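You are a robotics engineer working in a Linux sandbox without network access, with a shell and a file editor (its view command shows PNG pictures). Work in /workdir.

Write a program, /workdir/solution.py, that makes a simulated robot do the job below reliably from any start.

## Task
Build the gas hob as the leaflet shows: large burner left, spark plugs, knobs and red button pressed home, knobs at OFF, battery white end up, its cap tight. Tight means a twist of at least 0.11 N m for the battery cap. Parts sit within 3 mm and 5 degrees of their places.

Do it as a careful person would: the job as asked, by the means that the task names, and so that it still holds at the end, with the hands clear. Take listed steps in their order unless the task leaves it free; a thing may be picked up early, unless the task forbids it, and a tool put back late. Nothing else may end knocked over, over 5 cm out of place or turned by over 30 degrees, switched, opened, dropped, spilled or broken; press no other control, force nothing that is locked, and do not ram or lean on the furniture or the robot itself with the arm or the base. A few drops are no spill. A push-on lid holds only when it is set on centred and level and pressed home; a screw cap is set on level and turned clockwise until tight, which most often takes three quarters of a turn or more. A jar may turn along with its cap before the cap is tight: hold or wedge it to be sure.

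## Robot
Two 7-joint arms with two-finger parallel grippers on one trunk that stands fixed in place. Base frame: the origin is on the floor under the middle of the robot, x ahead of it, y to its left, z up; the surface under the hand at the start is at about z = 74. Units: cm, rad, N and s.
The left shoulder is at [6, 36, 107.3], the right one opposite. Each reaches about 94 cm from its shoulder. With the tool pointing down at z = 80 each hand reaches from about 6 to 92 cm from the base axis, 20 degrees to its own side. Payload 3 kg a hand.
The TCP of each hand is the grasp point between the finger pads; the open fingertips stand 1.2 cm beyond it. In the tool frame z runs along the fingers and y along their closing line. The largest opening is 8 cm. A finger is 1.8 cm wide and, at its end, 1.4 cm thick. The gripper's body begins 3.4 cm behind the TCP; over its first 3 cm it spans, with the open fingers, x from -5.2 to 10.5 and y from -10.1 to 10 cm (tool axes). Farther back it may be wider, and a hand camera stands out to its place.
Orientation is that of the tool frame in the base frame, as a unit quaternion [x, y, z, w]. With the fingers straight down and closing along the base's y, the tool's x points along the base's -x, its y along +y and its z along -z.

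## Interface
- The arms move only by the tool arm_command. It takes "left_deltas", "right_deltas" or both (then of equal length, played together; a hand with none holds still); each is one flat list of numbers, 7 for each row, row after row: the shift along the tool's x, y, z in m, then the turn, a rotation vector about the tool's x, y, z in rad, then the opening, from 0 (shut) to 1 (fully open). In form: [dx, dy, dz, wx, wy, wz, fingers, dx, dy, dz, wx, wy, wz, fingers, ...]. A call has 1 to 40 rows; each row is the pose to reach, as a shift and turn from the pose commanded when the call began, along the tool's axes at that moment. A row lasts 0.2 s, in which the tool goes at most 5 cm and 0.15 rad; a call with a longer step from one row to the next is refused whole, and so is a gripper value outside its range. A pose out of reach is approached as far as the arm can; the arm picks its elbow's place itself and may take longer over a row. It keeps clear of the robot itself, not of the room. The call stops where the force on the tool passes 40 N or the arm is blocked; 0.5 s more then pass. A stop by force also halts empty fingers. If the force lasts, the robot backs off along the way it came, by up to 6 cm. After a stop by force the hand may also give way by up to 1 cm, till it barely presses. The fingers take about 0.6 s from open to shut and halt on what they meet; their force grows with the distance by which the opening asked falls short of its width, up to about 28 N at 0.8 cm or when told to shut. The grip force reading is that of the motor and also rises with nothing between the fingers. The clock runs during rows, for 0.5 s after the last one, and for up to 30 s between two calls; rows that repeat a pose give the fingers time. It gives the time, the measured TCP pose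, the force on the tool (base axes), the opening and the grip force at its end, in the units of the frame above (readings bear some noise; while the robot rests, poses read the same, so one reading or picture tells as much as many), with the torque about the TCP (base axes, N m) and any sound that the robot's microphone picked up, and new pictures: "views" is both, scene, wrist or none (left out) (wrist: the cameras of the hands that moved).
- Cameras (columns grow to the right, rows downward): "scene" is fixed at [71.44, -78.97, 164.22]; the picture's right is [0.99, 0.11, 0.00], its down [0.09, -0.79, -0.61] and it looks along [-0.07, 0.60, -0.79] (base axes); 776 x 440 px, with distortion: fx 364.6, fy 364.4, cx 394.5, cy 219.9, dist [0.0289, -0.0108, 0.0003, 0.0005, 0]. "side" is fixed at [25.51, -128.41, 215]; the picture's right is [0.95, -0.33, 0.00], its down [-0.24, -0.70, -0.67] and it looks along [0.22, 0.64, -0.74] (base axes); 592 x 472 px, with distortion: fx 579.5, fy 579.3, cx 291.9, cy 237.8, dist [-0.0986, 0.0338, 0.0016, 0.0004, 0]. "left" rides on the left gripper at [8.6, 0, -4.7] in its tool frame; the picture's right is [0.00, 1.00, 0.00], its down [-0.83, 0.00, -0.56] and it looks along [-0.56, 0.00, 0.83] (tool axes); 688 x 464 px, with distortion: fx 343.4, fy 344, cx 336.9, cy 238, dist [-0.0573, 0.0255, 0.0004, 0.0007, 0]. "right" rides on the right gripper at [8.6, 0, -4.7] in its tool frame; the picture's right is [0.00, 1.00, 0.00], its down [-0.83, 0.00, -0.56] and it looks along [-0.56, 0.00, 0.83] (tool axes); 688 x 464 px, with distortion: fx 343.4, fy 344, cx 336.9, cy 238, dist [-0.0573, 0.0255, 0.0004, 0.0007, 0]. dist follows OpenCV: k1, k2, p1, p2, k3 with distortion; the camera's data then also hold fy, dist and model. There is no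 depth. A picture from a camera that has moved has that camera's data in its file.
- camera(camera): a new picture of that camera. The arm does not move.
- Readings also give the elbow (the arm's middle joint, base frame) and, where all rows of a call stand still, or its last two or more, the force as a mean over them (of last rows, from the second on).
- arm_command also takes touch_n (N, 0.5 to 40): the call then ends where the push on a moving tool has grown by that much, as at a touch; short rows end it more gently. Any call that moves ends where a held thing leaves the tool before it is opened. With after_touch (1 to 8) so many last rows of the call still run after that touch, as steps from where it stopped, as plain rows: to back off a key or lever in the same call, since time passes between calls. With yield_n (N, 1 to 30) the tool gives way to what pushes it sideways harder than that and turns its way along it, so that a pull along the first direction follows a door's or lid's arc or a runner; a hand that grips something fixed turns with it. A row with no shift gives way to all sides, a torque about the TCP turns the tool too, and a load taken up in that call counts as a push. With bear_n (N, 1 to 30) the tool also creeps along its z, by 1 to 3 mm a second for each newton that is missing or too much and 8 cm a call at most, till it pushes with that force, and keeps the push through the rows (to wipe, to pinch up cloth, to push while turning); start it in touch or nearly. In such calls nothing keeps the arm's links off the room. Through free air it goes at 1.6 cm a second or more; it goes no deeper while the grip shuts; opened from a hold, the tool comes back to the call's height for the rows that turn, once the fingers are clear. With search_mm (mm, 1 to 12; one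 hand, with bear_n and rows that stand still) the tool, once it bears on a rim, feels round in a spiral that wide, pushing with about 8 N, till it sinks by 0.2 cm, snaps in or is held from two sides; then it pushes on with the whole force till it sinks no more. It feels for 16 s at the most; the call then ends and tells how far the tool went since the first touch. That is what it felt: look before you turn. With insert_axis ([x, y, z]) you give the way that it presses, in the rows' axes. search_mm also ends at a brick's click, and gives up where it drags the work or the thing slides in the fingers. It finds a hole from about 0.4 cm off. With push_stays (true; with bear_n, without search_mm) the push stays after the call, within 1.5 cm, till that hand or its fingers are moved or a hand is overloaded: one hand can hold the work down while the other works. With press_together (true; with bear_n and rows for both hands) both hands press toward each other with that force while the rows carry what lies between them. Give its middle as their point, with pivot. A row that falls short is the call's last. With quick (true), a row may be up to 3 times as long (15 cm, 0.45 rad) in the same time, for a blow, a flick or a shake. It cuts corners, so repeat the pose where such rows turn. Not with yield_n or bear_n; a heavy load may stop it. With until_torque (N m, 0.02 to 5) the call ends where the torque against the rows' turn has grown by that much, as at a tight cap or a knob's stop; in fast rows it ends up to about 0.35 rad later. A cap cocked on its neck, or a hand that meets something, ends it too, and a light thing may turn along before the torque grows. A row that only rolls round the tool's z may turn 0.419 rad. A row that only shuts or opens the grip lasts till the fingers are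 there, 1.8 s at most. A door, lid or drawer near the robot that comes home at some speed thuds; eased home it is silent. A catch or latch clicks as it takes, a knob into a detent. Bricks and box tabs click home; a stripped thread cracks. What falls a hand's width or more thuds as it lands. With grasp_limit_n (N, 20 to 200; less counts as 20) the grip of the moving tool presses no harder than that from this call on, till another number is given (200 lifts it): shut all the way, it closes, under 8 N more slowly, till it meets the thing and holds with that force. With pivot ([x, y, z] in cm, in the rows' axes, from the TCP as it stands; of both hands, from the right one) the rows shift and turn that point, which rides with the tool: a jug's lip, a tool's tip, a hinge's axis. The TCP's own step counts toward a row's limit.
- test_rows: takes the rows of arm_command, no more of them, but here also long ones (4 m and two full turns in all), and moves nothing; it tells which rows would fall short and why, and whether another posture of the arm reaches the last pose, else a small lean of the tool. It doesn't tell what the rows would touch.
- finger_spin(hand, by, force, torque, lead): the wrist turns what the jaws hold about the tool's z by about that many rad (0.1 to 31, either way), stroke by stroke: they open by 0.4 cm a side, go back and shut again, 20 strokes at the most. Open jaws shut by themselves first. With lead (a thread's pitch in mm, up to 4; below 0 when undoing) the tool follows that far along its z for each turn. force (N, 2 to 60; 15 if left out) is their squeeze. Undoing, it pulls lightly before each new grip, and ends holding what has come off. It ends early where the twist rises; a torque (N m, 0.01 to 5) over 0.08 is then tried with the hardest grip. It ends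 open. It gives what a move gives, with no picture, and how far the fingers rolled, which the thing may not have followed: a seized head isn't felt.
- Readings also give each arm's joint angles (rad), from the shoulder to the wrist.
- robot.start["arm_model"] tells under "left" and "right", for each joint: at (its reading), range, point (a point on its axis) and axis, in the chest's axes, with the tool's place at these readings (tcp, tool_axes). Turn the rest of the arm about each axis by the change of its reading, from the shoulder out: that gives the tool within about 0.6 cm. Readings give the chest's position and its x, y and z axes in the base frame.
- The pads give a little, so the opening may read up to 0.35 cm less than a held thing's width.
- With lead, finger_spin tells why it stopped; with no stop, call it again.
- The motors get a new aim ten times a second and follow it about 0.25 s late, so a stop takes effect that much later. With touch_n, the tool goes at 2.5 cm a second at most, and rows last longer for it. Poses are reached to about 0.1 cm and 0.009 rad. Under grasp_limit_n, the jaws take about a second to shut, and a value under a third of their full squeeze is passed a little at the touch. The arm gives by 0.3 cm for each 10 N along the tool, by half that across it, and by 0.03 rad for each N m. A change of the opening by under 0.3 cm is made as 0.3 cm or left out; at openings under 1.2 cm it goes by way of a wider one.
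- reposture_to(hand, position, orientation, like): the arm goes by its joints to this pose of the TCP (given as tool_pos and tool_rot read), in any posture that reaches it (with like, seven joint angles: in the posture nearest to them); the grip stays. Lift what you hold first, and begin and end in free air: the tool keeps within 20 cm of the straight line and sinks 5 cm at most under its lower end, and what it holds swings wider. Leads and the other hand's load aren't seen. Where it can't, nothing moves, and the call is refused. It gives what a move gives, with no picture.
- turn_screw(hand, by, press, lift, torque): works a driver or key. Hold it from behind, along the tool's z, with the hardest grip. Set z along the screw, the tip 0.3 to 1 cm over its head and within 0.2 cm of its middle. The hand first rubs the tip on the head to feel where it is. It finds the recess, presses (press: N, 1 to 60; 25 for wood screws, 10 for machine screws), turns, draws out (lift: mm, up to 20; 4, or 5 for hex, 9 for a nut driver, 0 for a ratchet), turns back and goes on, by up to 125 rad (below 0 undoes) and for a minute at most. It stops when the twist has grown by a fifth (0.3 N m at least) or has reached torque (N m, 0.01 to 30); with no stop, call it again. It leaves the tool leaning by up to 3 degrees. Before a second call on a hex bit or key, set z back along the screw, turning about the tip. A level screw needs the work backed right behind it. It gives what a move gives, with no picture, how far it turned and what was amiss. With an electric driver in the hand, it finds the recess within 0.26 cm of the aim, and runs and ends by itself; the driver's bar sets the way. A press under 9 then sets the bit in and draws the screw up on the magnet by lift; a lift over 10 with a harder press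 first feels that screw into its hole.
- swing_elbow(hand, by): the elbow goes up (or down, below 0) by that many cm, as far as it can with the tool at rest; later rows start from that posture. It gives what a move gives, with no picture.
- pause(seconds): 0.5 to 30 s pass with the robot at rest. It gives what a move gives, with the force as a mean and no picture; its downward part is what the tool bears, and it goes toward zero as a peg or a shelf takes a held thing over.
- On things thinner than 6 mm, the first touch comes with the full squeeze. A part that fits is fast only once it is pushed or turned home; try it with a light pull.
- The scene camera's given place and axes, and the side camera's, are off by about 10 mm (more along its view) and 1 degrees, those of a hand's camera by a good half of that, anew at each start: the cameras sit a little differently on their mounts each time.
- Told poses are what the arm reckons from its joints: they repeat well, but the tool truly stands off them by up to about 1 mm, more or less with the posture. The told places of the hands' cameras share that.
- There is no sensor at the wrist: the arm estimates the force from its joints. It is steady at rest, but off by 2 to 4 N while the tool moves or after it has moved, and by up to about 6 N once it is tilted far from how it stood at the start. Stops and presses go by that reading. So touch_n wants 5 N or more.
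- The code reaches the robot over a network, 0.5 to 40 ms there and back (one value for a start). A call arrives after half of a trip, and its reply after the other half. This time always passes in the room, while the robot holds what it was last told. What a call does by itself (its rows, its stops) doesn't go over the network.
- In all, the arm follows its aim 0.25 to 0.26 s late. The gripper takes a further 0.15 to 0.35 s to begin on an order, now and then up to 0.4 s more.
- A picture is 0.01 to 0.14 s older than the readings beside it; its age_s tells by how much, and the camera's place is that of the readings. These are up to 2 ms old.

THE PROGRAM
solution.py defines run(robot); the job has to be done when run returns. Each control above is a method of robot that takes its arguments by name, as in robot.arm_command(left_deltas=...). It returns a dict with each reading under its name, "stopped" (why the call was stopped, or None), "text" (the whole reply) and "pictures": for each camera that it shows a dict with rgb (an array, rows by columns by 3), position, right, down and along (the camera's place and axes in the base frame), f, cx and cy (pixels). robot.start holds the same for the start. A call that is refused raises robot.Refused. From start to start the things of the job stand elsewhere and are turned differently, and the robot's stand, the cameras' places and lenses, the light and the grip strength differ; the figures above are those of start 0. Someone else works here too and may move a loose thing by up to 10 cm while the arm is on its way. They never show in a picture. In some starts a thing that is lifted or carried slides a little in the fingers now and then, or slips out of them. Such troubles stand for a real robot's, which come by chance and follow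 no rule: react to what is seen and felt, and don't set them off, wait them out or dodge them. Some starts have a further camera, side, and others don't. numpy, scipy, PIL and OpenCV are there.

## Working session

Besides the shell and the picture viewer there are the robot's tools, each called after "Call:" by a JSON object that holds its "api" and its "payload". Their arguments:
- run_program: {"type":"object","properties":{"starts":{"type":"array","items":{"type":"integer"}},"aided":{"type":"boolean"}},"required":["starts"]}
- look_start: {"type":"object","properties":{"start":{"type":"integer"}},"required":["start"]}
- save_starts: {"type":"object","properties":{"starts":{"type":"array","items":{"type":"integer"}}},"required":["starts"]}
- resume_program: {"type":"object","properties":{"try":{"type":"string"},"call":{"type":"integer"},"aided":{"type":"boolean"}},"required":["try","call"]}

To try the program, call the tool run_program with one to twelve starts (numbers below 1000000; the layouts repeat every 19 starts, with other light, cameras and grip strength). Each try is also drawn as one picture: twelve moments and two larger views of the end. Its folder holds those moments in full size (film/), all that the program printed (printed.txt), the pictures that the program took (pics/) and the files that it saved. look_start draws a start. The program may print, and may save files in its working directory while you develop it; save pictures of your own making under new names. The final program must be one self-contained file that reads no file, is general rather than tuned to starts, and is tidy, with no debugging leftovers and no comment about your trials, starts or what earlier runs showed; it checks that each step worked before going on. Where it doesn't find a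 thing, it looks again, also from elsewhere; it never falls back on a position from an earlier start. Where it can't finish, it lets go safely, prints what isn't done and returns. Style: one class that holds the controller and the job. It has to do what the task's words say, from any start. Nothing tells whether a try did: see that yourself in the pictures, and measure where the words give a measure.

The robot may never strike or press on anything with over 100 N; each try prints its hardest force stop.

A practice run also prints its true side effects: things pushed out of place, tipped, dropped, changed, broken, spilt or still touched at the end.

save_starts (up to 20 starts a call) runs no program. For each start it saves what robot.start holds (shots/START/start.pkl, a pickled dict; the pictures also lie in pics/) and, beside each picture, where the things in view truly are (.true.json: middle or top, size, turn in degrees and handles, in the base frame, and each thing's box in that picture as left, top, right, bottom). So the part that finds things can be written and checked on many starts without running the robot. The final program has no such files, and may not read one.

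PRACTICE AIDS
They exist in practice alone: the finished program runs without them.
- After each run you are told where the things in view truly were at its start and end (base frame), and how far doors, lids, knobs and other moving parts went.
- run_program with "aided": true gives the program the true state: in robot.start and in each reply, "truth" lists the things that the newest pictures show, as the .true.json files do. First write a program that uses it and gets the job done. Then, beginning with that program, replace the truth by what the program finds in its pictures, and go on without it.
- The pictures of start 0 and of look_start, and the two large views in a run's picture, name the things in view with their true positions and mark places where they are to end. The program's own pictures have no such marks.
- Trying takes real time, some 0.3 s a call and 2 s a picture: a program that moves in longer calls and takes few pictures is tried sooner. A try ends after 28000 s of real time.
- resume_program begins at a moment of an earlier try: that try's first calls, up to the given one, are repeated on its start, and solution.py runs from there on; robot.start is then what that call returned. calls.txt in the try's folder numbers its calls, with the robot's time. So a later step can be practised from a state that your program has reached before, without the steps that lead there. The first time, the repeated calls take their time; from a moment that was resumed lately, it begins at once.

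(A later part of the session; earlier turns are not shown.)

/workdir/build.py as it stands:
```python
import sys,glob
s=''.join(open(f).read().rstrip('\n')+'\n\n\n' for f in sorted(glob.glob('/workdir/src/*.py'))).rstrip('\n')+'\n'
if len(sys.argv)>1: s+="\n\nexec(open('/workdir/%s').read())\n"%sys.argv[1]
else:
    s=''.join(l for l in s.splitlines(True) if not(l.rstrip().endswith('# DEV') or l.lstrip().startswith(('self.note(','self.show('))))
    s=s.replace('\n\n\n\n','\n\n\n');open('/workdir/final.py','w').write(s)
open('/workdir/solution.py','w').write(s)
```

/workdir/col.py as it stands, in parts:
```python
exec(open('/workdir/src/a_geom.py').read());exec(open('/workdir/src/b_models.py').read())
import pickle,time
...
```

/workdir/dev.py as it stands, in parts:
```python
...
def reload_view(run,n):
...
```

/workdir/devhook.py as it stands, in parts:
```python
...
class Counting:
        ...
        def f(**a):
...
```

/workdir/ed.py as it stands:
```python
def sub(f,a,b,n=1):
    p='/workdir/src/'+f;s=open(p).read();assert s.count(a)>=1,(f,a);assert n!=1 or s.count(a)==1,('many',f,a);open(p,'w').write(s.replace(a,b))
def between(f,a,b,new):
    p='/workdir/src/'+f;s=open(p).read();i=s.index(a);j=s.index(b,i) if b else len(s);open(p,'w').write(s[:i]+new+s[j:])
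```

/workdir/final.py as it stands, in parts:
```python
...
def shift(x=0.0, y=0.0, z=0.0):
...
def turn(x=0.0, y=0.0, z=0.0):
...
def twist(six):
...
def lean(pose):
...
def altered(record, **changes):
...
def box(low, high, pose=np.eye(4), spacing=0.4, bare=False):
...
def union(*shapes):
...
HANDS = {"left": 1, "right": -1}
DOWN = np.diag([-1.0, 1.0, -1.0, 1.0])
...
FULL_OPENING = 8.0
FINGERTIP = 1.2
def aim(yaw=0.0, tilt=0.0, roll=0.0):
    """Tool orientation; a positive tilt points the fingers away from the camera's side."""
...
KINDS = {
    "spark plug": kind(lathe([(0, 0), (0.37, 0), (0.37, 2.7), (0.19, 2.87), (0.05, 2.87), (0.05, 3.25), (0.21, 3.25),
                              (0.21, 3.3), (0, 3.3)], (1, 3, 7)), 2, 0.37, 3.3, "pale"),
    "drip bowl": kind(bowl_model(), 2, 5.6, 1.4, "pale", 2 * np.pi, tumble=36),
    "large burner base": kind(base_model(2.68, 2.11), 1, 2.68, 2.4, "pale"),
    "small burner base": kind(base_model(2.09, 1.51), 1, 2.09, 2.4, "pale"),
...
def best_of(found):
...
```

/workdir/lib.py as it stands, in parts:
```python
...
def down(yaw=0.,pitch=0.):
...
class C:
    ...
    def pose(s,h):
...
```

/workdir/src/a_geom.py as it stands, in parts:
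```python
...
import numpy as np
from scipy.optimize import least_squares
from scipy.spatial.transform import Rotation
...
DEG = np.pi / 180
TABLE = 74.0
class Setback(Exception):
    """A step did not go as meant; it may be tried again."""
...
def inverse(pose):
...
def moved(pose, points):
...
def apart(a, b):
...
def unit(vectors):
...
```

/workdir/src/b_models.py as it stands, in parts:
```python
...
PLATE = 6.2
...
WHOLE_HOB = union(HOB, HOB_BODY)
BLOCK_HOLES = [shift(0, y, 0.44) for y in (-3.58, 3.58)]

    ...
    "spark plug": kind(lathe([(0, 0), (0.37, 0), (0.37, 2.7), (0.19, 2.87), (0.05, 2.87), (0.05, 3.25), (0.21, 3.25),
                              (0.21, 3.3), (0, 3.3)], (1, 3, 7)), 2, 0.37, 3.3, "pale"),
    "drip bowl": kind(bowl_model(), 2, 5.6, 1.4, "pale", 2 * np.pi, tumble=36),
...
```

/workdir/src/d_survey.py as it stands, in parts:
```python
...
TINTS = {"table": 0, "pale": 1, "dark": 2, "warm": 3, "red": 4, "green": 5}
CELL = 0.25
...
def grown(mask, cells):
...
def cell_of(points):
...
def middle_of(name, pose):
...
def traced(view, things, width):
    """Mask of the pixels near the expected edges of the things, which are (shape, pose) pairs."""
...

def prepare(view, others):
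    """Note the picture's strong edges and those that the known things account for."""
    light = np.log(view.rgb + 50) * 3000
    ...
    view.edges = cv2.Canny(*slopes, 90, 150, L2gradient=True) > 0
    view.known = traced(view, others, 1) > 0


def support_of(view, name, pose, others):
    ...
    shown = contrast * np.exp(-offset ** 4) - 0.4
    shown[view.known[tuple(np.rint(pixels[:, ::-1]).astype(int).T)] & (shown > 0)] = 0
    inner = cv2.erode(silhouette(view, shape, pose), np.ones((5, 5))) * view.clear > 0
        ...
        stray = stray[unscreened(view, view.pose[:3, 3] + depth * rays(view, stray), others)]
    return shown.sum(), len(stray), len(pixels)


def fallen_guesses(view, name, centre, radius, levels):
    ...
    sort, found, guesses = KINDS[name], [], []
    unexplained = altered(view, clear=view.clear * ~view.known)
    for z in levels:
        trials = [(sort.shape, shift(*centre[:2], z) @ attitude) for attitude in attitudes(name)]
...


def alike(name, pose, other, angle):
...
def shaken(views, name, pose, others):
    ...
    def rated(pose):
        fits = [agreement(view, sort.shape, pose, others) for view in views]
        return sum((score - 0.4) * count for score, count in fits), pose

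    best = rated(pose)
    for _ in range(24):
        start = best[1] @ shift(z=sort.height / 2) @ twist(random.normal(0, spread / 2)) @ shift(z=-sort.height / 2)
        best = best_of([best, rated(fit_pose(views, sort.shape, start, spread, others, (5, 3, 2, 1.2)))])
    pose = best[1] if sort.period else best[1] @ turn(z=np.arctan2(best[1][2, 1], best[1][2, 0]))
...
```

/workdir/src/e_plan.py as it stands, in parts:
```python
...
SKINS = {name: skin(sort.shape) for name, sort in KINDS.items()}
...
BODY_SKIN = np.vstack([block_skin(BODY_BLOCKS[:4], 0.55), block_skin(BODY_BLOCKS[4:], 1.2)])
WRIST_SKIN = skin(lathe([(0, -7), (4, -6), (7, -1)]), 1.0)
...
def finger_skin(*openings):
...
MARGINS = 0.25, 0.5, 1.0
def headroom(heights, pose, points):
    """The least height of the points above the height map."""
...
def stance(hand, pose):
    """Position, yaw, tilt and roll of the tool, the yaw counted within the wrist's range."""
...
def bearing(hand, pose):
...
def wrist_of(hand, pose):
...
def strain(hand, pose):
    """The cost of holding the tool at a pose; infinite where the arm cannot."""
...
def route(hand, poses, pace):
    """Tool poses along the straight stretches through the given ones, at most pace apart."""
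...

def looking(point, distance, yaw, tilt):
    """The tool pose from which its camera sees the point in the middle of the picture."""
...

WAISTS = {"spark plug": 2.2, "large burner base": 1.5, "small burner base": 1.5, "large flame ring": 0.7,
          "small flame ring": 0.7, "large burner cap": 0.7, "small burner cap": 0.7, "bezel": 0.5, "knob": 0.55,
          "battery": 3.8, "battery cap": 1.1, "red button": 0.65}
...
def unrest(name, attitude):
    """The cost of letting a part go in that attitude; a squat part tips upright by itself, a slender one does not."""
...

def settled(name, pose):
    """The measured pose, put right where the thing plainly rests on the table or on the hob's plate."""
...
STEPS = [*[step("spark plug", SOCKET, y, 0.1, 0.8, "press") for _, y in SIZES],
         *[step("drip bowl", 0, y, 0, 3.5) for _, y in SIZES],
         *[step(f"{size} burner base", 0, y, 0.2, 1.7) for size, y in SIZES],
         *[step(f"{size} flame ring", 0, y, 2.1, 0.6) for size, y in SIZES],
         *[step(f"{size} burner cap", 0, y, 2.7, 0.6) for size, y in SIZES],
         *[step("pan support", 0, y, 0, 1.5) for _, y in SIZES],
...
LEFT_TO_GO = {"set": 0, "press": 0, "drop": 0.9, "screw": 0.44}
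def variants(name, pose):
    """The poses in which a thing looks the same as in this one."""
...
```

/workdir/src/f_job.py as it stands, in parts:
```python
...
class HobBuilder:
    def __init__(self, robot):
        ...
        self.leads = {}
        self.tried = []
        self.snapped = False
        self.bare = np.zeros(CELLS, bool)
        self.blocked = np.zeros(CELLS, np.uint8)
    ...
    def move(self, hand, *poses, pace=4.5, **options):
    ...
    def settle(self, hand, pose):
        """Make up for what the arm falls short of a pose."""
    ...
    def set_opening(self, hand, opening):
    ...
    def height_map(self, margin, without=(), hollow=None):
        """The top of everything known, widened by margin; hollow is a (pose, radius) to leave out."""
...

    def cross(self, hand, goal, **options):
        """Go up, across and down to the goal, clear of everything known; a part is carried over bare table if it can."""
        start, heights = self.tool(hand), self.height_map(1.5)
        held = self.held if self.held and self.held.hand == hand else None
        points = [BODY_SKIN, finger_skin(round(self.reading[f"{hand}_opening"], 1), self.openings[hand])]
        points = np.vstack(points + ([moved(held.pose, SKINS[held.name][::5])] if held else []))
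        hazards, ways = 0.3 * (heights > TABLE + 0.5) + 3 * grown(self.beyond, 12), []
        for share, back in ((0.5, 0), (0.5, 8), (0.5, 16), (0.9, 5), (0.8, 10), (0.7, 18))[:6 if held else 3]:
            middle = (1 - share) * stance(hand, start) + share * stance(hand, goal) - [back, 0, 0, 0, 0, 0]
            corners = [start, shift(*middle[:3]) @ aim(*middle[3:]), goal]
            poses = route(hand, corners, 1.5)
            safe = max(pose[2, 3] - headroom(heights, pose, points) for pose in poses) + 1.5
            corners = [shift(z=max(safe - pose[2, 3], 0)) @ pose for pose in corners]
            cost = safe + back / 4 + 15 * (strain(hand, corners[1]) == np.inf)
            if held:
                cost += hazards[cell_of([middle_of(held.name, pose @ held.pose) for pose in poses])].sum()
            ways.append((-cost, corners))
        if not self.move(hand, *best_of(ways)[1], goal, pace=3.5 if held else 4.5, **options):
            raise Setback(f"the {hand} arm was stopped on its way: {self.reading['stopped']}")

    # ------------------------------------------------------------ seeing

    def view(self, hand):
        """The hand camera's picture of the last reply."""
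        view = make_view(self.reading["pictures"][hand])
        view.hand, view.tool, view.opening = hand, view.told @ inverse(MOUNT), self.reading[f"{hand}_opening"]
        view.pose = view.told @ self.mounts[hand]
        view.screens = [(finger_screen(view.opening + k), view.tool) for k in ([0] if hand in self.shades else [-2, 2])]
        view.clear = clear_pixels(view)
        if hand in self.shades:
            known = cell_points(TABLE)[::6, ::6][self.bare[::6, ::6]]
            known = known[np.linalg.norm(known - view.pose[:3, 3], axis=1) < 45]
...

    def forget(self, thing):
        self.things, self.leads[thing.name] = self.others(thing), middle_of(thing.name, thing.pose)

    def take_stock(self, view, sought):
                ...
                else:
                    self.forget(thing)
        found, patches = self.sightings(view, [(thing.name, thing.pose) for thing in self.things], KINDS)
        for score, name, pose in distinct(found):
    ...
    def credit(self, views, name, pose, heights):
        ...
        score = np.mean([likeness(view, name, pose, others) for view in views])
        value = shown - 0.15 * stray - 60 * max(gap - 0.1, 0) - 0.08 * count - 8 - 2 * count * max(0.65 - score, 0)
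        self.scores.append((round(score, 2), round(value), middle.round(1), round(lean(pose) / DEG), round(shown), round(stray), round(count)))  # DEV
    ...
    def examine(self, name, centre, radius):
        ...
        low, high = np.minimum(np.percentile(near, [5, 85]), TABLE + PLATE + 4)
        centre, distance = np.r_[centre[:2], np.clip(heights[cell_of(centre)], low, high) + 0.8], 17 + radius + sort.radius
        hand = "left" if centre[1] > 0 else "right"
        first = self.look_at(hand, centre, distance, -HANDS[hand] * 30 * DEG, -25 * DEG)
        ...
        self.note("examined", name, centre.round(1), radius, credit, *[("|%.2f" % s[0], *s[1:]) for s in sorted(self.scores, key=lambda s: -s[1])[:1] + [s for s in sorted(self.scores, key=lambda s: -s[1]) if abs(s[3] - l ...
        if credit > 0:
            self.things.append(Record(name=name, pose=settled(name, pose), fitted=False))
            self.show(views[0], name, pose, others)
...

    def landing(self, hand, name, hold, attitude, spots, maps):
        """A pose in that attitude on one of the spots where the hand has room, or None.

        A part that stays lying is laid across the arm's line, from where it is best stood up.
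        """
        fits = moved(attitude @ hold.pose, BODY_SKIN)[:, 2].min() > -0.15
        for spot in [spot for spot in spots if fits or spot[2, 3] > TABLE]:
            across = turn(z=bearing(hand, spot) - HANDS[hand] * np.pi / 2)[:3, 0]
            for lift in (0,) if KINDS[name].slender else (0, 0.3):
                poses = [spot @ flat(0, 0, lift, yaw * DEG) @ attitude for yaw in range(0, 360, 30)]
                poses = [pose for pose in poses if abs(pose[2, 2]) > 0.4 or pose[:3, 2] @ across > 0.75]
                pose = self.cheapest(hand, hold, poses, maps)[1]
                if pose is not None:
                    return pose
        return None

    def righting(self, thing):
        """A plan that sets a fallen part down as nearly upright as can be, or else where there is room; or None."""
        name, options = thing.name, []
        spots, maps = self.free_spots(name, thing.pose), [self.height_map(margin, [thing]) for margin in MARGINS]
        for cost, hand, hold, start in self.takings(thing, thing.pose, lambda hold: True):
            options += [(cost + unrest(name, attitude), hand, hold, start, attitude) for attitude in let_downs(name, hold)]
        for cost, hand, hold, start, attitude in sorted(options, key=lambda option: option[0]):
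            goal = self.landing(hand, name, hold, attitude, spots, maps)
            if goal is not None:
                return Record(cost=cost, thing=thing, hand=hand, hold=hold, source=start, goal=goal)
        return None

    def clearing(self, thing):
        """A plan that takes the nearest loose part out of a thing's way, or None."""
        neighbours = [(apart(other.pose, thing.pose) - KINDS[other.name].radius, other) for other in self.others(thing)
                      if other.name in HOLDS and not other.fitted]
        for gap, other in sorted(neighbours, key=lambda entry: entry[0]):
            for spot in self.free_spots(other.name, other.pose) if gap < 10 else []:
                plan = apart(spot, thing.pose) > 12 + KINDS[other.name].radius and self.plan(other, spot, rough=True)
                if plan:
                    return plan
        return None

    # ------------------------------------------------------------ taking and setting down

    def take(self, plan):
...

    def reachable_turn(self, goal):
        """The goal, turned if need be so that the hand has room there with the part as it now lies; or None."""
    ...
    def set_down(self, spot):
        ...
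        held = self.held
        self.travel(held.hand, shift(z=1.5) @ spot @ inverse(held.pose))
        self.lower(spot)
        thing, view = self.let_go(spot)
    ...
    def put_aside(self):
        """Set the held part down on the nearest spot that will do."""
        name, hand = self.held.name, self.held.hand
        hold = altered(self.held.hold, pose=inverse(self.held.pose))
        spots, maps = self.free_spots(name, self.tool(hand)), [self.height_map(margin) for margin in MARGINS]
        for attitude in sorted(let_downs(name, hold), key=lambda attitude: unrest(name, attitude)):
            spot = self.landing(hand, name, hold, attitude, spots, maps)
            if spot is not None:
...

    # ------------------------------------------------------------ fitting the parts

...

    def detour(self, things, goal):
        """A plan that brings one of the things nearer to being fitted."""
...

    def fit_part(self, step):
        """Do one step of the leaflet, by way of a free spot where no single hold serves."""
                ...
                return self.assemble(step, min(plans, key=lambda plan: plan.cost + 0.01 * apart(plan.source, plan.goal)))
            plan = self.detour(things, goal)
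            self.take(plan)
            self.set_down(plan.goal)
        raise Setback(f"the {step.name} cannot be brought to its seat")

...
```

View /workdir/v/a.png

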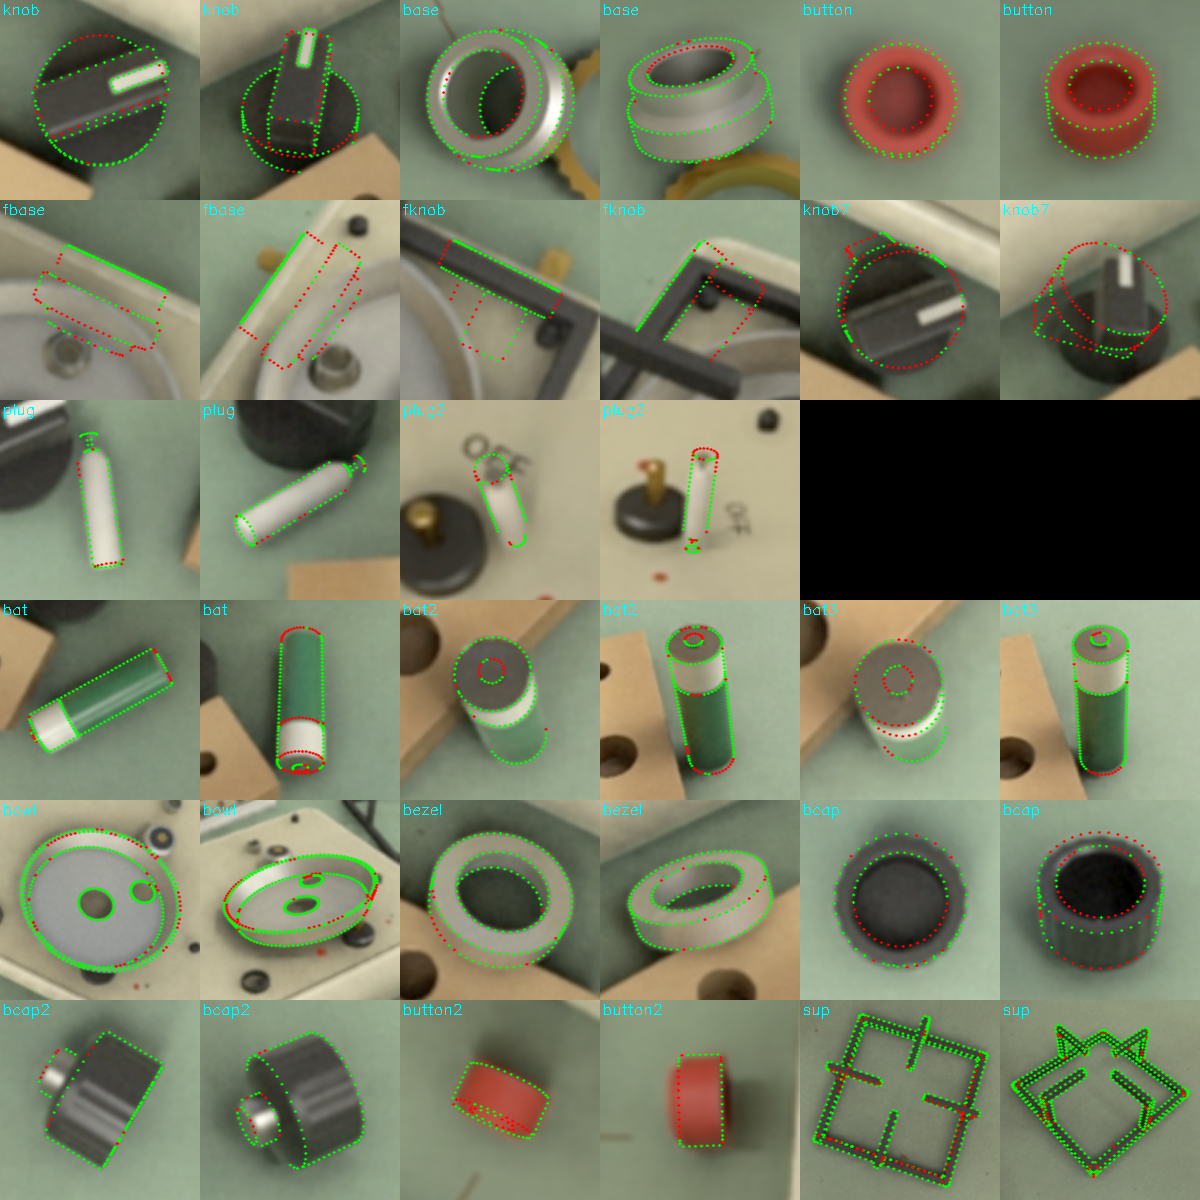

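```bash
cd /workdir && cat > /tmp/e1.py <<'E'
import sys;sys.path.insert(0,'/workdir')
from ed import *
sub('b_models.py','''BLOCK_HOLES =''','''HOB_EDGES = union(*[box((-12.6 + inset, -18.05 + inset, -PLATE), (9.5 - inset, 18.05 - inset, -drop), spacing=0.2)
                    for inset, drop in ((0, 0.8), (0.25, 0.25), (0.8, 0))])
BLOCK_HOLES =''')
sub('b_models.py','''2, 0.37, 3.3, "pale"),''','''2, 0.37, 3.3, "pale", tumble=125),''')
sub('d_survey.py','''def prepare(view, others):
    """Note the picture's strong edges and those that the known things account for."""''','''def note_edges(view, hob, others):
    """Note the picture's strong edges and those that the known things account for."""''')
sub('d_survey.py','''view.known = traced(view, others, 1) > 0''','''view.known = (traced(view, others, 1) | traced(view, [(HOB_EDGES, hob)], 2)) > 0''')
sub('f_job.py','prepare(view, others)','note_edges(view, self.hob, others)')
sub('d_survey.py','''    shown[view.known''','''    weights = 1 / np.maximum(np.exp(-((pixels[:, None] - pixels) ** 2).sum(axis=2) / 4).sum(axis=1) / 1.3, 1)
    shown[view.known''')
sub('d_survey.py','return shown.sum(), len(stray), len(pixels)','return shown @ weights, len(stray), weights.sum()')
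sub('d_survey.py','''    unexplained = altered(view, clear=view.clear * ~view.known)
''','''    scale = view.lens[0, 0] / np.linalg.norm(centre - view.pose[:3, 3])
    tinted = grown((view.tints == TINTS[sort.tint]).astype(np.uint8), (1.5 if name == "battery" else 0.4) * scale)
    unexplained = altered(view, clear=view.clear * tinted * ~view.known)
''')
sub('d_survey.py','''    for _ in range(24):
        start = best[1] @ shift(z=sort.height / 2) @ twist(random.normal(0, spread / 2)) @ shift(z=-sort.height / 2)
''','''    for k in range(24):
        change = twist(random.normal(0, spread / 2)) @ turn(y=np.pi * (k % 8 == 7))
        start = best[1] @ shift(z=sort.height / 2) @ change @ shift(z=-sort.height / 2)
''')
sub('d_survey.py','''        return sum((score - 0.4) * count for score, count in fits), pose''','''        return sum((score - 0.4) * count for score, count in fits) - 999 * (lean(pose) > sort.tumble + 0.3), pose''')
sub('d_survey.py','''        change = twist(random.normal(0, spread / 2)) @ turn(y=np.pi * (k % 8 == 7))''','''        change = twist(random.normal(0, spread / 2)) @ turn(y=np.pi * (k % 8 == 7 and sort.slender))''')
sub('f_job.py','0.15 * stray','0.15 * min(stray, 1.2 * count)')
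E
python3 /tmp/e1.py; (python3 t_ex.py knob base button fbase fknob knob7 plug plug2 > /tmp/o1 2>&1 &) ; python3 t_ex2.py bat bat2 bat3 bezel bcap bcap2 button2 sup 2>&1; sleep 45; cat /tmp/o1
```

```text
bat 28.776439038198532 |0.85 29  53.1 -18.8  74.6 88 77 247 155 |0.29 -92  51.9 -16.5  75.2 80 4 124 90 True 41s
bat2 44.59405563922784 |0.78 45 45.5  7.1 76.6 1 72 39 167 |0.26 -122 46.8  9.1 75.4 109 -7 179 103 True 38s
bat3 42.11531225982772 |0.69 42 45.5  7.  76.5 1 70 43 169 |0.28 -116 47.6  7.8 75.1 85 -8 73 111 True 35s
bezel 103.61822992813377 |0.90 104  55.4 -12.4  75.3 26 136 14 279 |0.37 -127  53.1 -12.4  76.2 91 -15 136 131 True 27s
bcap 26.333876355983385 |0.78 26  54.  -41.6  75.1 176 73 156 189 |0.49 -82  53.8 -41.7  75.1 91 12 287 148 True 18s
bcap2 19.028722715401095 |0.86 19  70.7 -39.6  75.4 90 66 384 149 |0.61 -22  70.7 -40.4  75.4 91 41 362 164 True 19s
button2 4.54808368624672 |0.71 5 56.6  0.7 75.  97 19 12 54 |0.67 -1 56.7  0.7 74.8 48 16 24 61 True 26s
sup 304.1766337777397 |0.82 304  68.1 -28.6  76.7 0 384 10 880 |0.11 -558 69.4 -4.  82.9 0 -84 221 375 True 82s
knob 50.200343687795126 |0.79 50  56.4 -15.4  75.2 1 94 103 259 |0.44 -147  57.4 -14.6  76.  64 -4 287 197 True 39s
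base 71.35263676819353 |0.82 71 64.4 35.5 75.7 155 131 162 340 |0.46 -197 64.6 35.6 75.3 12 14 214 372 True 32s
button 32.78596461842172 |0.81 33 47.5 20.  74.6 179 54 17 137 |0.96 15 47.4 20.  74.9 1 56 184 97 True 20s
fbase -42.898725854168546 |0.66 -43  77.1 -19.   82.8 115 2 157 173 |0.65 -47  76.4 -15.5  82.8 114 -2 144 179 False 42s
fknob -29.635565725241346 |0.68 -30  76.9 -22.   83.1 115 12 208 128 |0.64 -41  77.7 -22.4  81.8 118 0 132 134 False 63s
knob7 58.83906875716792 |0.81 59  56.4 -15.4  75.1 1 98 86 233 |0.18 -416  61.8 -19.2  82.3 0 -72 356 279 True 42s
plug 21.248479147811643 |0.79 21 50.4 -3.8 74.4 87 37 0 95 |0.37 -44 50.6 -1.1 76.2 62 -5 5 47 True 32s
plug2 3.7421160699292173 |0.82 4 63.4  6.6 81.8 2 15 0 41 |0.76 0 64.2  7.6 80.7 110 11 4 37 True 33s
```

```bash
cd /workdir
cat > /tmp/e1.py <<'E'
import sys;sys.path.insert(0,'/workdir')
from ed import *
sub('a_geom.py','from scipy.optimize','from scipy.ndimage import grey_closing, maximum_filter1d\nfrom scipy.optimize')
# ---- carrying
between('f_job.py','    def cross(','    # ------------------------------------------------------------ seeing','''    def cross(self, hand, goal, **options):
        """Go to the goal, clear of everything known."""
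        start, heights = self.tool(hand), self.height_map(1.5)
        points = np.vstack([BODY_SKIN, finger_skin(round(self.reading[f"{hand}_opening"], 1), self.openings[hand])])
        if self.held and self.held.hand == hand:
            poses, pace = self.low_way(start, goal, heights, points), 3.0
        else:
            poses, pace = high_way(hand, start, goal, heights, points), 4.5
        if not self.move(hand, *poses, goal, pace=pace, **options):
            raise Setback(f"the {hand} arm was stopped on its way: {self.reading['stopped']}")

    def low_way(self, start, goal, heights, points):
        """Tool poses that carry the held part low, and over bare table rather than over things or near an edge."""
        held, ways = self.held, []
        points = np.vstack([points, moved(held.pose, SKINS[held.name][::3])])
        hazards = 0.2 + 0.3 * (grown(heights, 6) > TABLE + 0.5) + 3 * grown(self.beyond, 16)
        if sum(map(self.missing, KINDS)) > 1:
            heights = np.maximum(heights, TABLE + 5.5)
        sideways = turn(z=np.pi / 2)[:3, :3] @ unit((goal - start)[:3, 3] * [1, 1, 0])
        for share, aside in [(0.5, 0), *itertools.product((0.15, 0.5, 0.85), (-14, -9, -4, 4, 9, 14))]:
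            poses = [start] + route(held.hand, [start, between(held.hand, start, goal, share, aside * sideways), goal], 2)
            levels = [least_height(held.hand, pose, heights, points) + 1 for pose in poses]
            levels = grey_closing(maximum_filter1d(levels, 3), 5)
            levels[[0, -1]] = np.maximum(levels[[0, -1]], [start[2, 3], goal[2, 3]])
            poses = [shift(z=level - pose[2, 3]) @ pose for level, pose in zip(levels, poses)]
            middles = np.array([middle_of(held.name, pose @ held.pose) for pose in poses])
            cost = (hazards[cell_of(middles)] + 0.05 * (middles[:, 2] - TABLE)).sum() + 0.15 * np.abs(np.diff(levels)).sum()
            ways.append((-cost - 3 * sum(strain(held.hand, pose) == np.inf for pose in poses), poses))
        return best_of(ways)[1]

''')
sub('e_plan.py','''def looking(point''','''def between(hand, start, goal, share, offset):
    """A tool pose part of the way from start to goal, set off by the offset."""
    middle = (1 - share) * stance(hand, start) + share * stance(hand, goal)
    return shift(*middle[:3] + offset) @ aim(*middle[3:])


def least_height(hand, pose, heights, points):
    """The height of the tool at which the points on it, or the wrist, would touch the height map."""
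    return pose[2, 3] - min(headroom(heights, pose, points), headroom(heights, shift(*wrist_of(hand, pose)), WRIST_SKIN))


def high_way(hand, start, goal, heights, points):
    """The corners of a way that leads up and across to above the goal."""
    ways = []
    for back in (0, 8, 16):
        corners = [start, between(hand, start, goal, 0.5, [-back, 0, 0]), goal]
        safe = max(least_height(hand, pose, heights, points) for pose in route(hand, corners, 1.5)) + 1.5
        corners = [shift(z=max(safe - pose[2, 3], 0)) @ pose for pose in corners]
        ways.append((-safe - back / 4 - 15 * (strain(hand, corners[1]) == np.inf), corners))
    return best_of(ways)[1]


def looking(point''')
# ---- grabs, let-downs, pushes
between('e_plan.py','WAISTS =','def settled','''WAISTS = {"spark plug": (2.2, 1.4, 0.6), "battery": (3.8, 2.5, 1.2), "knob": (0.55,), "bezel": (0.45,),
          "large burner base": (1.45,), "large flame ring": (0.55,), "large burner cap": (0.7,), "battery cap": (0.9,),
          "small burner base": (1.45,), "small flame ring": (0.55,), "small burner cap": (0.7,), "red button": (0.55,)}


def grabs(name, pose):
    """Holds from above on a fallen part; they are rough unless the fingers close across its axis at its first waist."""
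    points, found = moved(pose, SKINS[name]), []
    for k, height in enumerate(WAISTS.get(name, ()) if lean(pose) > 8 * DEG else ()):
        waist = moved(pose, [0, 0, height])
        depth = np.clip(waist[2] - points[:, 2].min() - 0.07, 0.25, 0.75)
        for yaw in np.arctan2(pose[1, 2], pose[0, 2]) + np.arange(0, 360, 15) * DEG:
            for tilt in np.array([-50, -45, -38, -28, -15, 0, 10, 20, 25]) * DEG:
                inset = max(depth * abs(np.sin(tilt)), 0.9 - 1.2 * abs(tilt))
                beyond = (depth - inset * abs(np.sin(tilt))) / np.cos(tilt)
                tool = shift(*waist) @ aim(yaw, tilt) @ shift(np.sign(tilt) * (inset - 0.9), 0, beyond - FINGERTIP)
                x, y, _ = np.abs(moved(inverse(tool), points)).T
                askew, width = abs(tool[:3, 1] @ pose[:3, 2]), round(2 * y[x < 1.3].max(), 1)
                if width < FULL_OPENING - 1 and (askew < 0.02 or abs(tilt) < 30 * DEG):
                    found.append(Record(pose=inverse(pose) @ tool, width=width, ready=width + 1.0, grip=0.0, fixed=True,
                                        cost=2 + 2 * abs(tilt) + 4 * askew + 0.3 * k,
                                        rough=askew > 0.02 or k > 0 or name == "knob"))
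    return found


def shoves(name, pose, way):
    """Holds in name only, with the shut fingers just behind a part that is to be pushed along the way."""
    points, middle, found = moved(pose, SKINS[name]), middle_of(name, pose), []
    for yaw, tilt in itertools.product(range(0, 360, 15), (0, 15, -15, -30)):
        attitude = aim(np.arctan2(way[1], way[0]) + yaw * DEG, tilt * DEG)
        fingers = moved(attitude, finger_skin(0.0))
        z = points[:, 2].min() + 0.15 - fingers[:, 2].min()
        back = (fingers[fingers[:, 2] + z < points[:, 2].max()] @ way).max() - ((points - middle) @ way).min() + 0.2
        found.append(Record(pose=inverse(pose) @ shift(*(middle - back * way)[:2], z) @ attitude, width=0.0, ready=0.0,
                            cost=abs(tilt) * DEG + 3 * abs(np.sin(2 * yaw * DEG))))
    return sorted(found, key=lambda hold: hold.cost)


def let_downs(name, hold):
    """Each (cost, pose about the origin) in which a hold can let a part go on a level surface.

    A squat part tips upright by itself from far over, and one that is upside down may be dropped a little for that.
    A slender one has to be stood up exactly or else laid down.
    """
    upright, found = np.arctan2(-hold.pose[2, 0], -hold.pose[2, 2]), []
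    for tilt in [upright, *np.arange(-80, 51, 5) * DEG]:
        attitude = aim(0, tilt) @ inverse(hold.pose)
        x, y, _ = middle_of(name, attitude)
        attitude = shift(-x, -y, -moved(attitude, SKINS[name])[:, 2].min()) @ attitude
        lift, tipped = max(0.25 - moved(attitude @ hold.pose, BODY_SKIN)[:, 2].min(), 0), lean(attitude)
        if not KINDS[name].slender:
            cost = 7 * tipped + 3 * (tipped > 95 * DEG) + 0.7 * lift + abs(tilt) + np.where(lift > 1.4 * tipped, np.inf, 0)
            attitude = shift(z=lift) @ attitude
        else:
            cost = 0 if tipped < 4 * DEG else 12 + abs(tilt) + 30 * abs(tipped - np.pi / 2)
        if abs(tilt) < (54 if KINDS[name].slender else 81) * DEG and cost < 30:
            found.append((cost, attitude))
    return sorted(found, key=lambda entry: entry[0])


''')
between('f_job.py','    def landing(','    def clearing','''    def landing(self, hand, name, hold, attitude, spots, maps):
        """A pose in that attitude on one of the spots where the hand has room, or None.

        A slender part that stays lying is laid across the arm's line, from where it is best stood up.
        """
        fits = moved(attitude @ hold.pose, BODY_SKIN)[:, 2].min() > 0.15
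        for spot in [spot for spot in spots if fits or spot[2, 3] > TABLE]:
            poses = [spot @ turn(z=yaw * DEG) @ attitude for yaw in range(0, 360, 30)]
            if KINDS[name].slender and lean(attitude) > 1:
                across = turn(z=bearing(hand, spot) - HANDS[hand] * np.pi / 2)[:3, 0]
                poses = [pose for pose in poses if pose[:3, 2] @ across > 0.75 and spot[2, 3] == TABLE]
            cost, pose = self.cheapest(hand, hold, poses, maps)
            if cost < 4:
                return pose
        return None

    def righting(self, thing):
        """A plan that sets a fallen part down as nearly upright as can be, or else where there is room; or None."""
        name, options = thing.name, []
        spots, maps = self.free_spots(name, thing.pose), [self.height_map(margin, [thing]) for margin in MARGINS]
        for cost, hand, hold, start in self.takings(thing, thing.pose, lambda hold: True):
            options += [(cost + more, hand, hold, start, attitude) for more, attitude in let_downs(name, hold)[:8]]
        for cost, hand, hold, start, attitude in sorted(options, key=lambda option: option[0])[:400]:
            goal = self.landing(hand, name, hold, attitude, spots, maps)
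            if goal is not None:
                return Record(cost=cost, thing=thing, hand=hand, hold=hold, source=start, goal=goal)
        return None

    def pushing(self, thing):
        """A plan that pushes a part from where no hold reaches it toward more open ground, or None."""
        name, maps = thing.name, [self.height_map(margin, [thing]) for margin in MARGINS]
        points, options = moved(thing.pose, SKINS[name][::7]), []
        level = (np.abs(self.height_map(0, [thing]) - points[:, 2].min()) < 0.45) & (grown(self.beyond, 20) == 0)
        room = cv2.distanceTransform(level.astype(np.uint8), cv2.DIST_L2, 5) * CELL
        for way in [turn(z=yaw * DEG)[:3, 0] for yaw in range(0, 360, 15)]:
            rooms = [room[cell_of(points + length * way)].min() for length in np.arange(0, 14)]
            lengths = list(itertools.takewhile(lambda length: rooms[length] >= min(rooms[0], 0.5), range(2, 14)))
            options += [(min(rooms[length], 6) - 0.15 * length, length, way) for length in lengths[::2]
                        if rooms[length] > rooms[0] + 0.4]
        for _, length, way in sorted(options, key=lambda option: -option[0])[:60]:
            path = [shift(*gone * way) @ thing.pose for gone in np.linspace(0, length, length + 1)]
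            for hold, hand in itertools.product(shoves(name, thing.pose, way), HANDS):
                if all(self.cheapest(hand, hold, [pose], maps)[0] < 4 for pose in path):
                    return Record(thing=thing, hand=hand, hold=hold, source=path[0], goal=path[-1])
        return None

''')
sub('f_job.py','''        for attitude in sorted(let_downs(name, hold), key=lambda attitude: unrest(name, attitude)):
''','''        for _, attitude in let_downs(name, hold):
''')
sub('f_job.py','''        self.travel(held.hand, shift(z=1.5) @ spot @ inverse(held.pose))
''','''        self.travel(held.hand, shift(z=1.2) @ spot @ inverse(held.pose))
        self.settle(held.hand, shift(z=1.2) @ spot @ inverse(held.pose))
''')
sub('f_job.py','''    def reachable_turn(''','''    def push(self, plan):
        """Push a part along with the shut fingers."""
        hand, start, end = plan.hand, plan.source @ plan.hold.pose, plan.goal @ plan.hold.pose
        self.note("plan push", plan.thing.name, hand, *[(stance(hand, p) * [1, 1, 1, 57.3, 57.3, 57.3]).round(0) for p in (start, end)])
        self.openings[hand] = 0.0
        self.tried.append(start)
        self.travel(hand, shift(z=6) @ start)
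        self.settle(hand, shift(z=6) @ start)
        if self.move(hand, start, pace=0.5, touch_n=10):
            self.move(hand, end, pace=0.5, touch_n=12)
        self.move(hand, shift(z=7) @ self.tool(hand), pace=2)
        self.forget(plan.thing)

    def reachable_turn(''')
between('f_job.py','    def detour(','    def fit_part','''    def rearrange(self, things, goal):
        """Move one of the things, or something in its way, so that it comes nearer to being fitted."""
        plans = itertools.chain((self.relay(thing, goal) for thing in things if lean(thing.pose) < 0.5),
                                (self.righting(thing) for thing in things), map(self.clearing, things))
        for plan in filter(None, plans):
            self.take(plan)
            return self.set_down(plan.goal)
        for plan in filter(None, map(self.pushing, things)):
            return self.push(plan)
        for thing in things:
            self.forget(thing, doubted=True)
        raise Setback(f"the {things[0].name} cannot be reached")

''')
sub('f_job.py','''            plan = self.detour(things, goal)
            self.take(plan)
            self.set_down(plan.goal)
''','''            self.rearrange(things, goal)
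''')
sub('f_job.py','''        for gap, other in sorted(neighbours, key=lambda entry: entry[0]):
            for spot in self.free_spots(other.name, other.pose) if gap < 10 else []:''','''        for gap, other in sorted(neighbours, key=lambda entry: entry[0]):
            in_the_way = gap < 12 and (gap < 3.5 or KINDS[other.name].height > 4)
            for spot in self.free_spots(other.name, other.pose) if in_the_way else []:''')
# ---- doubts and a closer second examination
sub('f_job.py','''    def forget(self, thing):
        self.things, self.leads[thing.name] = self.others(thing), middle_of(thing.name, thing.pose)
''','''    def forget(self, thing, doubted=False):
        """Strike a thing off the list, so that it is looked for anew; a doubted place then needs more evidence."""
        self.things, self.leads[thing.name] = self.others(thing), middle_of(thing.name, thing.pose)
        self.doubts += [thing] * doubted
''')
sub('f_job.py','''        self.tried = []
        self.snapped''','''        self.tried = []
        self.doubts = []
        self.snapped''')
sub('f_job.py','''        self.tried = []
        for _ in range(attempts)''','''        self.tried, self.doubts = [], []
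        for _ in range(attempts)''')
sub('f_job.py','''            self.forget(thing)
            self.set_opening(hand, hold.ready)''','''            self.forget(thing, doubted=True)
            self.set_opening(hand, hold.ready)''')
sub('f_job.py','''            self.forget(thing)
            raise Setback(f"the {thing.name} is not where it was")''','''            self.forget(thing, doubted=True)
            raise Setback(f"the {thing.name} is not where it was")''')
sub('f_job.py','''        value = shown - 0.15 * min(stray, 1.2 * count) - 60 * max(gap - 0.1, 0) - 0.08 * count - 8 - 2 * count * max(0.65 - score, 0)
''','''        doubts = sum(apart(thing.pose, pose) < 0.6 and alike(name, thing.pose, pose, 0.4) for thing in self.doubts)
        value = shown - 0.15 * min(stray, 1.2 * count) - count * (0.08 + 2 * max(0.65 - score, 0))
        value -= 8 + 5 * doubts + 60 * max(gap - 0.1, 0)
''')
sub('f_job.py','''        if credit > 0:
            self.things.append(Record(name=name, pose=settled''','''        if radius > 3 and -15 < credit < 25:
            return self.examine(name, middle_of(name, pose), 1.5)
        if credit > 0:
            self.things.append(Record(name=name, pose=settled''')
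sub('f_job.py','''        centre, distance = np.r_[centre[:2], np.clip(heights[cell_of(centre)], low, high) + 0.8], 17 + radius + sort.radius
''','''        centre = np.r_[centre[:2], np.clip(heights[cell_of(centre)], low, high) + 0.8]
        distance = 15 + radius + sort.radius
''')
sub('e_plan.py','''        return pose @ shift''','''        return pose @ shift''') if 0 else 0
E
python3 /tmp/e1.py && python3 build.py && python3 lint.py && python3 build.py devhook.py && cat > t_lie.py <<'E'
from dev import *
import time
def lying(name,c,yaw,t=90): 
    p=turn(z=yaw*DEG)@turn(y=t*DEG)@shift(z=-KINDS[name].height/2);return shift(*c,TABLE-moved(p,SKINS[name])[:,2].min())@p
def st(p,x): return (stance(p.hand,x@p.hold.pose)*[1,1,1,57.3,57.3,57.3]).round().astype(int)
b,v=reload_view('028_start29',33)
print([(t.name,t.pose[:2,3].round()) for t in b.things if t.pose[0,3]<57 and abs(t.pose[1,3]+8)<16])
for name,c,k,t in(('spark plug',(50.5,-4.2),1,90),('spark plug',(55.5,-9),1,90),('spark plug',(45,30),1,90),('battery',(54.5,-19),16,90),('battery',(50,-60),16,90),('battery cap',(50,-60),17,180),('small burner cap',(50,-60),9,180),('small burner base',(50,-60),5,180),('knob',(50,-60),14,110),('red button',(50,-60),18,180)):
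    for yaw in(-53,37,127,217)[:4 if t<170 else 1]:
        th=Record(name=name,pose=settled(name,lying(name,c,yaw,t)),fitted=False);b.things.append(th)
        t0=time.time();goal=shift(z=LEFT_TO_GO[STEPS[k].way])@b.hob@STEPS[k].seat
        for kind,f in(('direct',lambda:b.plan(th,goal)),('right',lambda:b.righting(th)),('push',lambda:b.pushing(th))):
            p=f()
            if p: break
        print(name,c,yaw,*((kind,p.hand,st(p,p.source),st(p,p.goal),'lean',round(lean(p.goal)/DEG),'low %.1f'%(moved(p.goal,SKINS[name])[:,2].min()-74)) if p else ['NONE']),'%.0fs'%(time.time()-t0))
        b.things.pop()
E
python3 t_lie.py 2>&1 | grep -v Gimbal
```

```text
unused globals {'run', '_'}
Setback dups set() undefined set() unused set()
HobBuilder dups set() undefined set() unused {'build', '__init__'}
long [702, 762, 801, 946, 976, 1052, 1245, 1251, 1450, 1529, 1569, 1590, 1614, 1931]
[('block', array([ 52., -11.])), ('bezel', array([51.,  6.])), ('battery', array([ 46., -14.])), ('knob', array([51., -1.])), ('spark plug', array([ 52., -15.]))]
spark plug (50.5, -4.2) -53 NONE 7s
spark plug (50.5, -4.2) 37 push left [47 -5 75 30  0  0] [49 -4 75 30  0  0] lean 90 low 0.0 2s
spark plug (50.5, -4.2) 127 NONE 2s
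spark plug (50.5, -4.2) 217 push right [ 47  -5  76 120 -30   0] [ 49  -5  76 120 -30   0] lean 90 low 0.0 2s
spark plug (55.5, -9) -53 right left [56 -9 76  7 20  0] [ 62  12  76 -90  20   0] lean 90 low 0.0 2s
spark plug (55.5, -9) 37 right right [56 -9 76  7 20  0] [ 54 -27  76  60  20   0] lean 90 low 0.0 1s
spark plug (55.5, -9) 127 right right [56 -9 76  7 20  0] [56 -6 76  0 20  0] lean 90 low 0.0 2s
spark plug (55.5, -9) 217 right left [56 -8 76  7 25  0] [ 57 -19  76   0  25   0] lean 90 low 0.0 2s
spark plug (45, 30) -53 right left [ 45  30  76 -53 -38   0] [ 59   5  82 -27  52   0] lean 0 low 6.2 5s
spark plug (45, 30) 37 right left [ 45  30  76  37 -38   0] [ 59   5  82 -27  52   0] lean 0 low 6.2 4s
spark plug (45, 30) 127 right left [ 45  30  75 -53   0   0] [50 26 75 90  0  0] lean 90 low 0.0 3s
spark plug (45, 30) 217 right right [ 45  30  76 217 -38   0] [59  4 82  3 52  0] lean 0 low 6.2 3s
battery (54.5, -19) -53 right left [ 55 -20  75  -8  10   0] [  49  -20   75 -120    0    0] lean 97 low 0.0 1s
battery (54.5, -19) 37 right right [ 56 -18  76  -8  20   0] [ 48 -18  76  60  20   0] lean 90 low 0.0 1s
battery (54.5, -19) 127 right right [ 55 -20  75  -8  10   0] [ 69 -41  75 -30  10   0] lean 90 low 0.0 1s
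battery (54.5, -19) 217 right left [ 56 -18  76  -8  20   0] [ 57 -23  76   0  20   0] lean 90 low 0.0 2s
battery (50, -60) -53 right right [ 51 -61  75 -53   0   0] [ 57 -67  75  30   0   0] lean 90 low 0.0 4s
battery (50, -60) 37 right right [ 51 -59  76  37 -38   0] [59  4 84 33 52  0] lean 0 low 6.2 4s
battery (50, -60) 127 right right [ 49 -59  76 127 -38   0] [59  4 84 33 52  0] lean 0 low 6.2 4s
battery (50, -60) 217 right right [  49  -61   76 -143  -38    0] [59  4 84 33 52  0] lean 0 low 6.2 2s
battery cap (50, -60) -53 right right [ 50 -60  76 -23  25   0] [ 55 -67  77  30 -65   0] lean 90 low 2.1 1s
small burner cap (50, -60) -53 right right [ 50 -60  76  -8  25   0] [ 57 -67  77  60 -65   0] lean 90 low 1.1 2s
small burner base (50, -60) -53 right right [ 50 -60  76 -38  25   0] [ 56 -67  78  60 -70   0] lean 85 low 2.1 1s
knob (50, -60) -53 right right [ 49 -59  77 -53 -28   0] [ 55 -67  76 -30  30   0] lean 52 low 0.2 1s
knob (50, -60) 37 right right [ 50 -60  77  37 -50   0] [ 55 -67  76 -30  30   0] lean 30 low 0.3 1s
knob (50, -60) 127 right right [ 51 -61  77 -53  25   0] [ 57 -67  76  60 -50   0] lean 35 low 0.3 1s
knob (50, -60) 217 right right [ 51 -59  77  37  25   0] [ 57 -67  76  60 -50   0] lean 35 low 0.3 1s
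red button (50, -60) -53 right right [ 50 -60  76  -8  25   0] [ 55 -67  77  30 -60   0] lean 95 low 1.8 2s
```

```bash
cd /workdir && cat > /tmp/e1.py <<'E'
import sys;sys.path.insert(0,'/workdir')
from ed import *
between('e_plan.py','def let_downs','def settled','''def let_downs(name, hold):
    """Each (cost, pose about the origin) in which a hold can let a part go over a level surface.

    A slender part has to be stood up exactly or else laid down. A squat one tips upright by itself from half way
    over, a flat one from nearly on its edge; one that is upside down is let fall a little to get that far.
    """
    sort, found = KINDS[name], []
    thin = sort.height < 0.55 * sort.radius
    for tilt in [np.arctan2(-hold.pose[2, 0], -hold.pose[2, 2]), *np.arange(-80, 51, 5) * DEG]:
        attitude = aim(0, tilt) @ inverse(hold.pose)
        x, y, _ = middle_of(name, attitude)
        attitude = shift(-x, -y, -moved(attitude, SKINS[name])[:, 2].min()) @ attitude
        lift, tipped = max(0.25 - moved(attitude @ hold.pose, BODY_SKIN)[:, 2].min(), 0), lean(attitude)
        if sort.slender:
            cost, lift = (2 * lift if tipped < 4 * DEG else 14 + 30 * abs(tipped - np.pi / 2)), 0
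        elif tipped < (77 if thin else 48) * DEG:
            cost = 5 * tipped
        else:
            cost = 8 + 10 * abs(tipped - (77 if thin else 90) * DEG)
        if abs(tilt) < (54 if sort.slender else 81) * DEG and lift < (3.3 if tipped > 1 else 0.5):
            found.append((cost + lift + abs(tilt), shift(z=lift) @ attitude))
    return sorted(found, key=lambda entry: entry[0])


''')
between('f_job.py','    def landing(','    def pushing','''    def landing(self, name, options, maps, near):
        """The best plan for setting a part down, from (cost, hand, hold, source) options; or None.

        A slender part that stays lying is laid across the arm's line, from where it is best stood up.
        """
        spots, ways = self.free_spots(name, near), []
        for cost, hand, hold, source in options:
            for more, attitude in let_downs(name, hold)[:8]:
                fits = moved(attitude @ hold.pose, BODY_SKIN)[:, 2].min() > 0.15
                ways += [(cost + more + 0.5 * k, hand, hold, source, attitude, spot) for k, spot in enumerate(spots)
                         if (fits if spot[2, 3] == TABLE else lean(attitude) < 0.1)]
        for cost, hand, hold, source, attitude, spot in sorted(ways, key=lambda way: way[0])[:5000]:
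            poses = [spot @ turn(z=yaw * DEG) @ attitude for yaw in range(0, 360, 30)]
            if KINDS[name].slender and lean(attitude) > 1:
                across = turn(z=bearing(hand, spot) - HANDS[hand] * np.pi / 2)[:3, 0]
                poses = [pose for pose in poses if pose[:3, 2] @ across > 0.75]
            setting, goal = self.cheapest(hand, hold, poses, maps)
            if setting < 4:
                return Record(cost=cost, hand=hand, hold=hold, source=source, goal=goal)
        return None

    def righting(self, thing):
        """A plan that sets a fallen part down as nearly upright as can be, or else where there is room; or None."""
        maps = [self.height_map(margin, [thing]) for margin in MARGINS]
        plan = self.landing(thing.name, self.takings(thing, thing.pose, lambda hold: True), maps, thing.pose)
        return plan and altered(plan, thing=thing)

''')
between('f_job.py','''        name, hand = self.held.name, self.held.hand
        hold = altered(self.held.hold''','    # ------------------------------------------------------------ fitting','''        held, maps = self.held, [self.height_map(margin) for margin in MARGINS]
        options = [(0, held.hand, altered(held.hold, pose=inverse(held.pose)), None)]
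        plan = self.landing(held.name, options, maps, self.tool(held.hand))
        if plan is None:
            raise Setback(f"there is no room to put the {held.name} down")
        self.set_down(plan.goal)

''')
sub('e_plan.py','''        for yaw in np.arctan2(pose[1, 2], pose[0, 2]) + np.arange(0, 360, 15) * DEG:
            for tilt in np.array([-50, -45, -38,''','''        for yaw in np.arctan2(pose[1, 2], pose[0, 2]) + np.arange(0, 360, 15) * DEG:
            for tilt in np.array([-49, -46, -42, -38,''')
E
python3 /tmp/e1.py && cat > /tmp/d.py <<'E'
exec(open('/workdir/t_lie.py').read().split("for name,c,k,t in")[0])
for name,k in(('spark plug',1),('battery',16)):
  th=Record(name=name,pose=settled(name,lying(name,(45,30),-53)),fitted=False);b.things.append(th)
  goal=shift(z=LEFT_TO_GO[STEPS[k].way])@b.hob@STEPS[k].seat;maps=b.maps_at(name,goal,th);m0=b.maps_at(name,th.pose,th)
  for h in grabs(name,th.pose):
    if not h.rough and lean(h.pose@DOWN)<54*DEG:
        t=th.pose@h.pose;print(name,round(h.cost,1),round(lean(h.pose@DOWN)/DEG),'take',b.cheapest('left',h,[th.pose],m0)[0],round(headroom(m0[0],t,BODY_SKIN),2),round(headroom(m0[0],t,finger_skin(h.ready,h.width)),2),[round(b.cheapest(hd,h,variants(name,goal),maps)[0],1) for hd in HANDS],
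          max(min(round(headroom(maps[0],g@h.pose,BODY_SKIN),2),9) for g in variants(name,goal)),max(round(headroom(maps[0],g@h.pose,finger_skin(h.ready,h.width)),2) for g in variants(name,goal)))
  b.things.pop()
E
cp /tmp/d.py d.py; python3 d.py
```

```text
[('block', array([ 52., -11.])), ('bezel', array([51.,  6.])), ('battery', array([ 46., -14.])), ('knob', array([51., -1.])), ('spark plug', array([ 52., -15.]))]
spark plug 3.7 41 take 1.7194512914179567 0.22 0.07 [inf, np.float64(2.8)] 0.86 1.12
spark plug 3.6 44 take 0.7184567716350956 0.58 0.07 [inf, inf] 0.35 1.05
spark plug 3.5 48 take 0.21750401960034263 1.07 0.07 [inf, inf] -0.7 0.96
spark plug 3.3 52 take 0.21702265306581076 1.55 0.07 [inf, inf] -1.78 0.88
battery 3.7 41 take inf -0.48 0.07 [inf, inf] 2.47 -0.28
battery 3.6 44 take 1.718211036378891 0.3 0.07 [inf, inf] 1.51 -0.35
battery 3.5 48 take 0.7171191183312025 0.87 0.07 [inf, inf] 0.55 -0.44
battery 3.3 52 take 0.7164772033195721 1.43 0.07 [inf, inf] -0.36 -0.52
```

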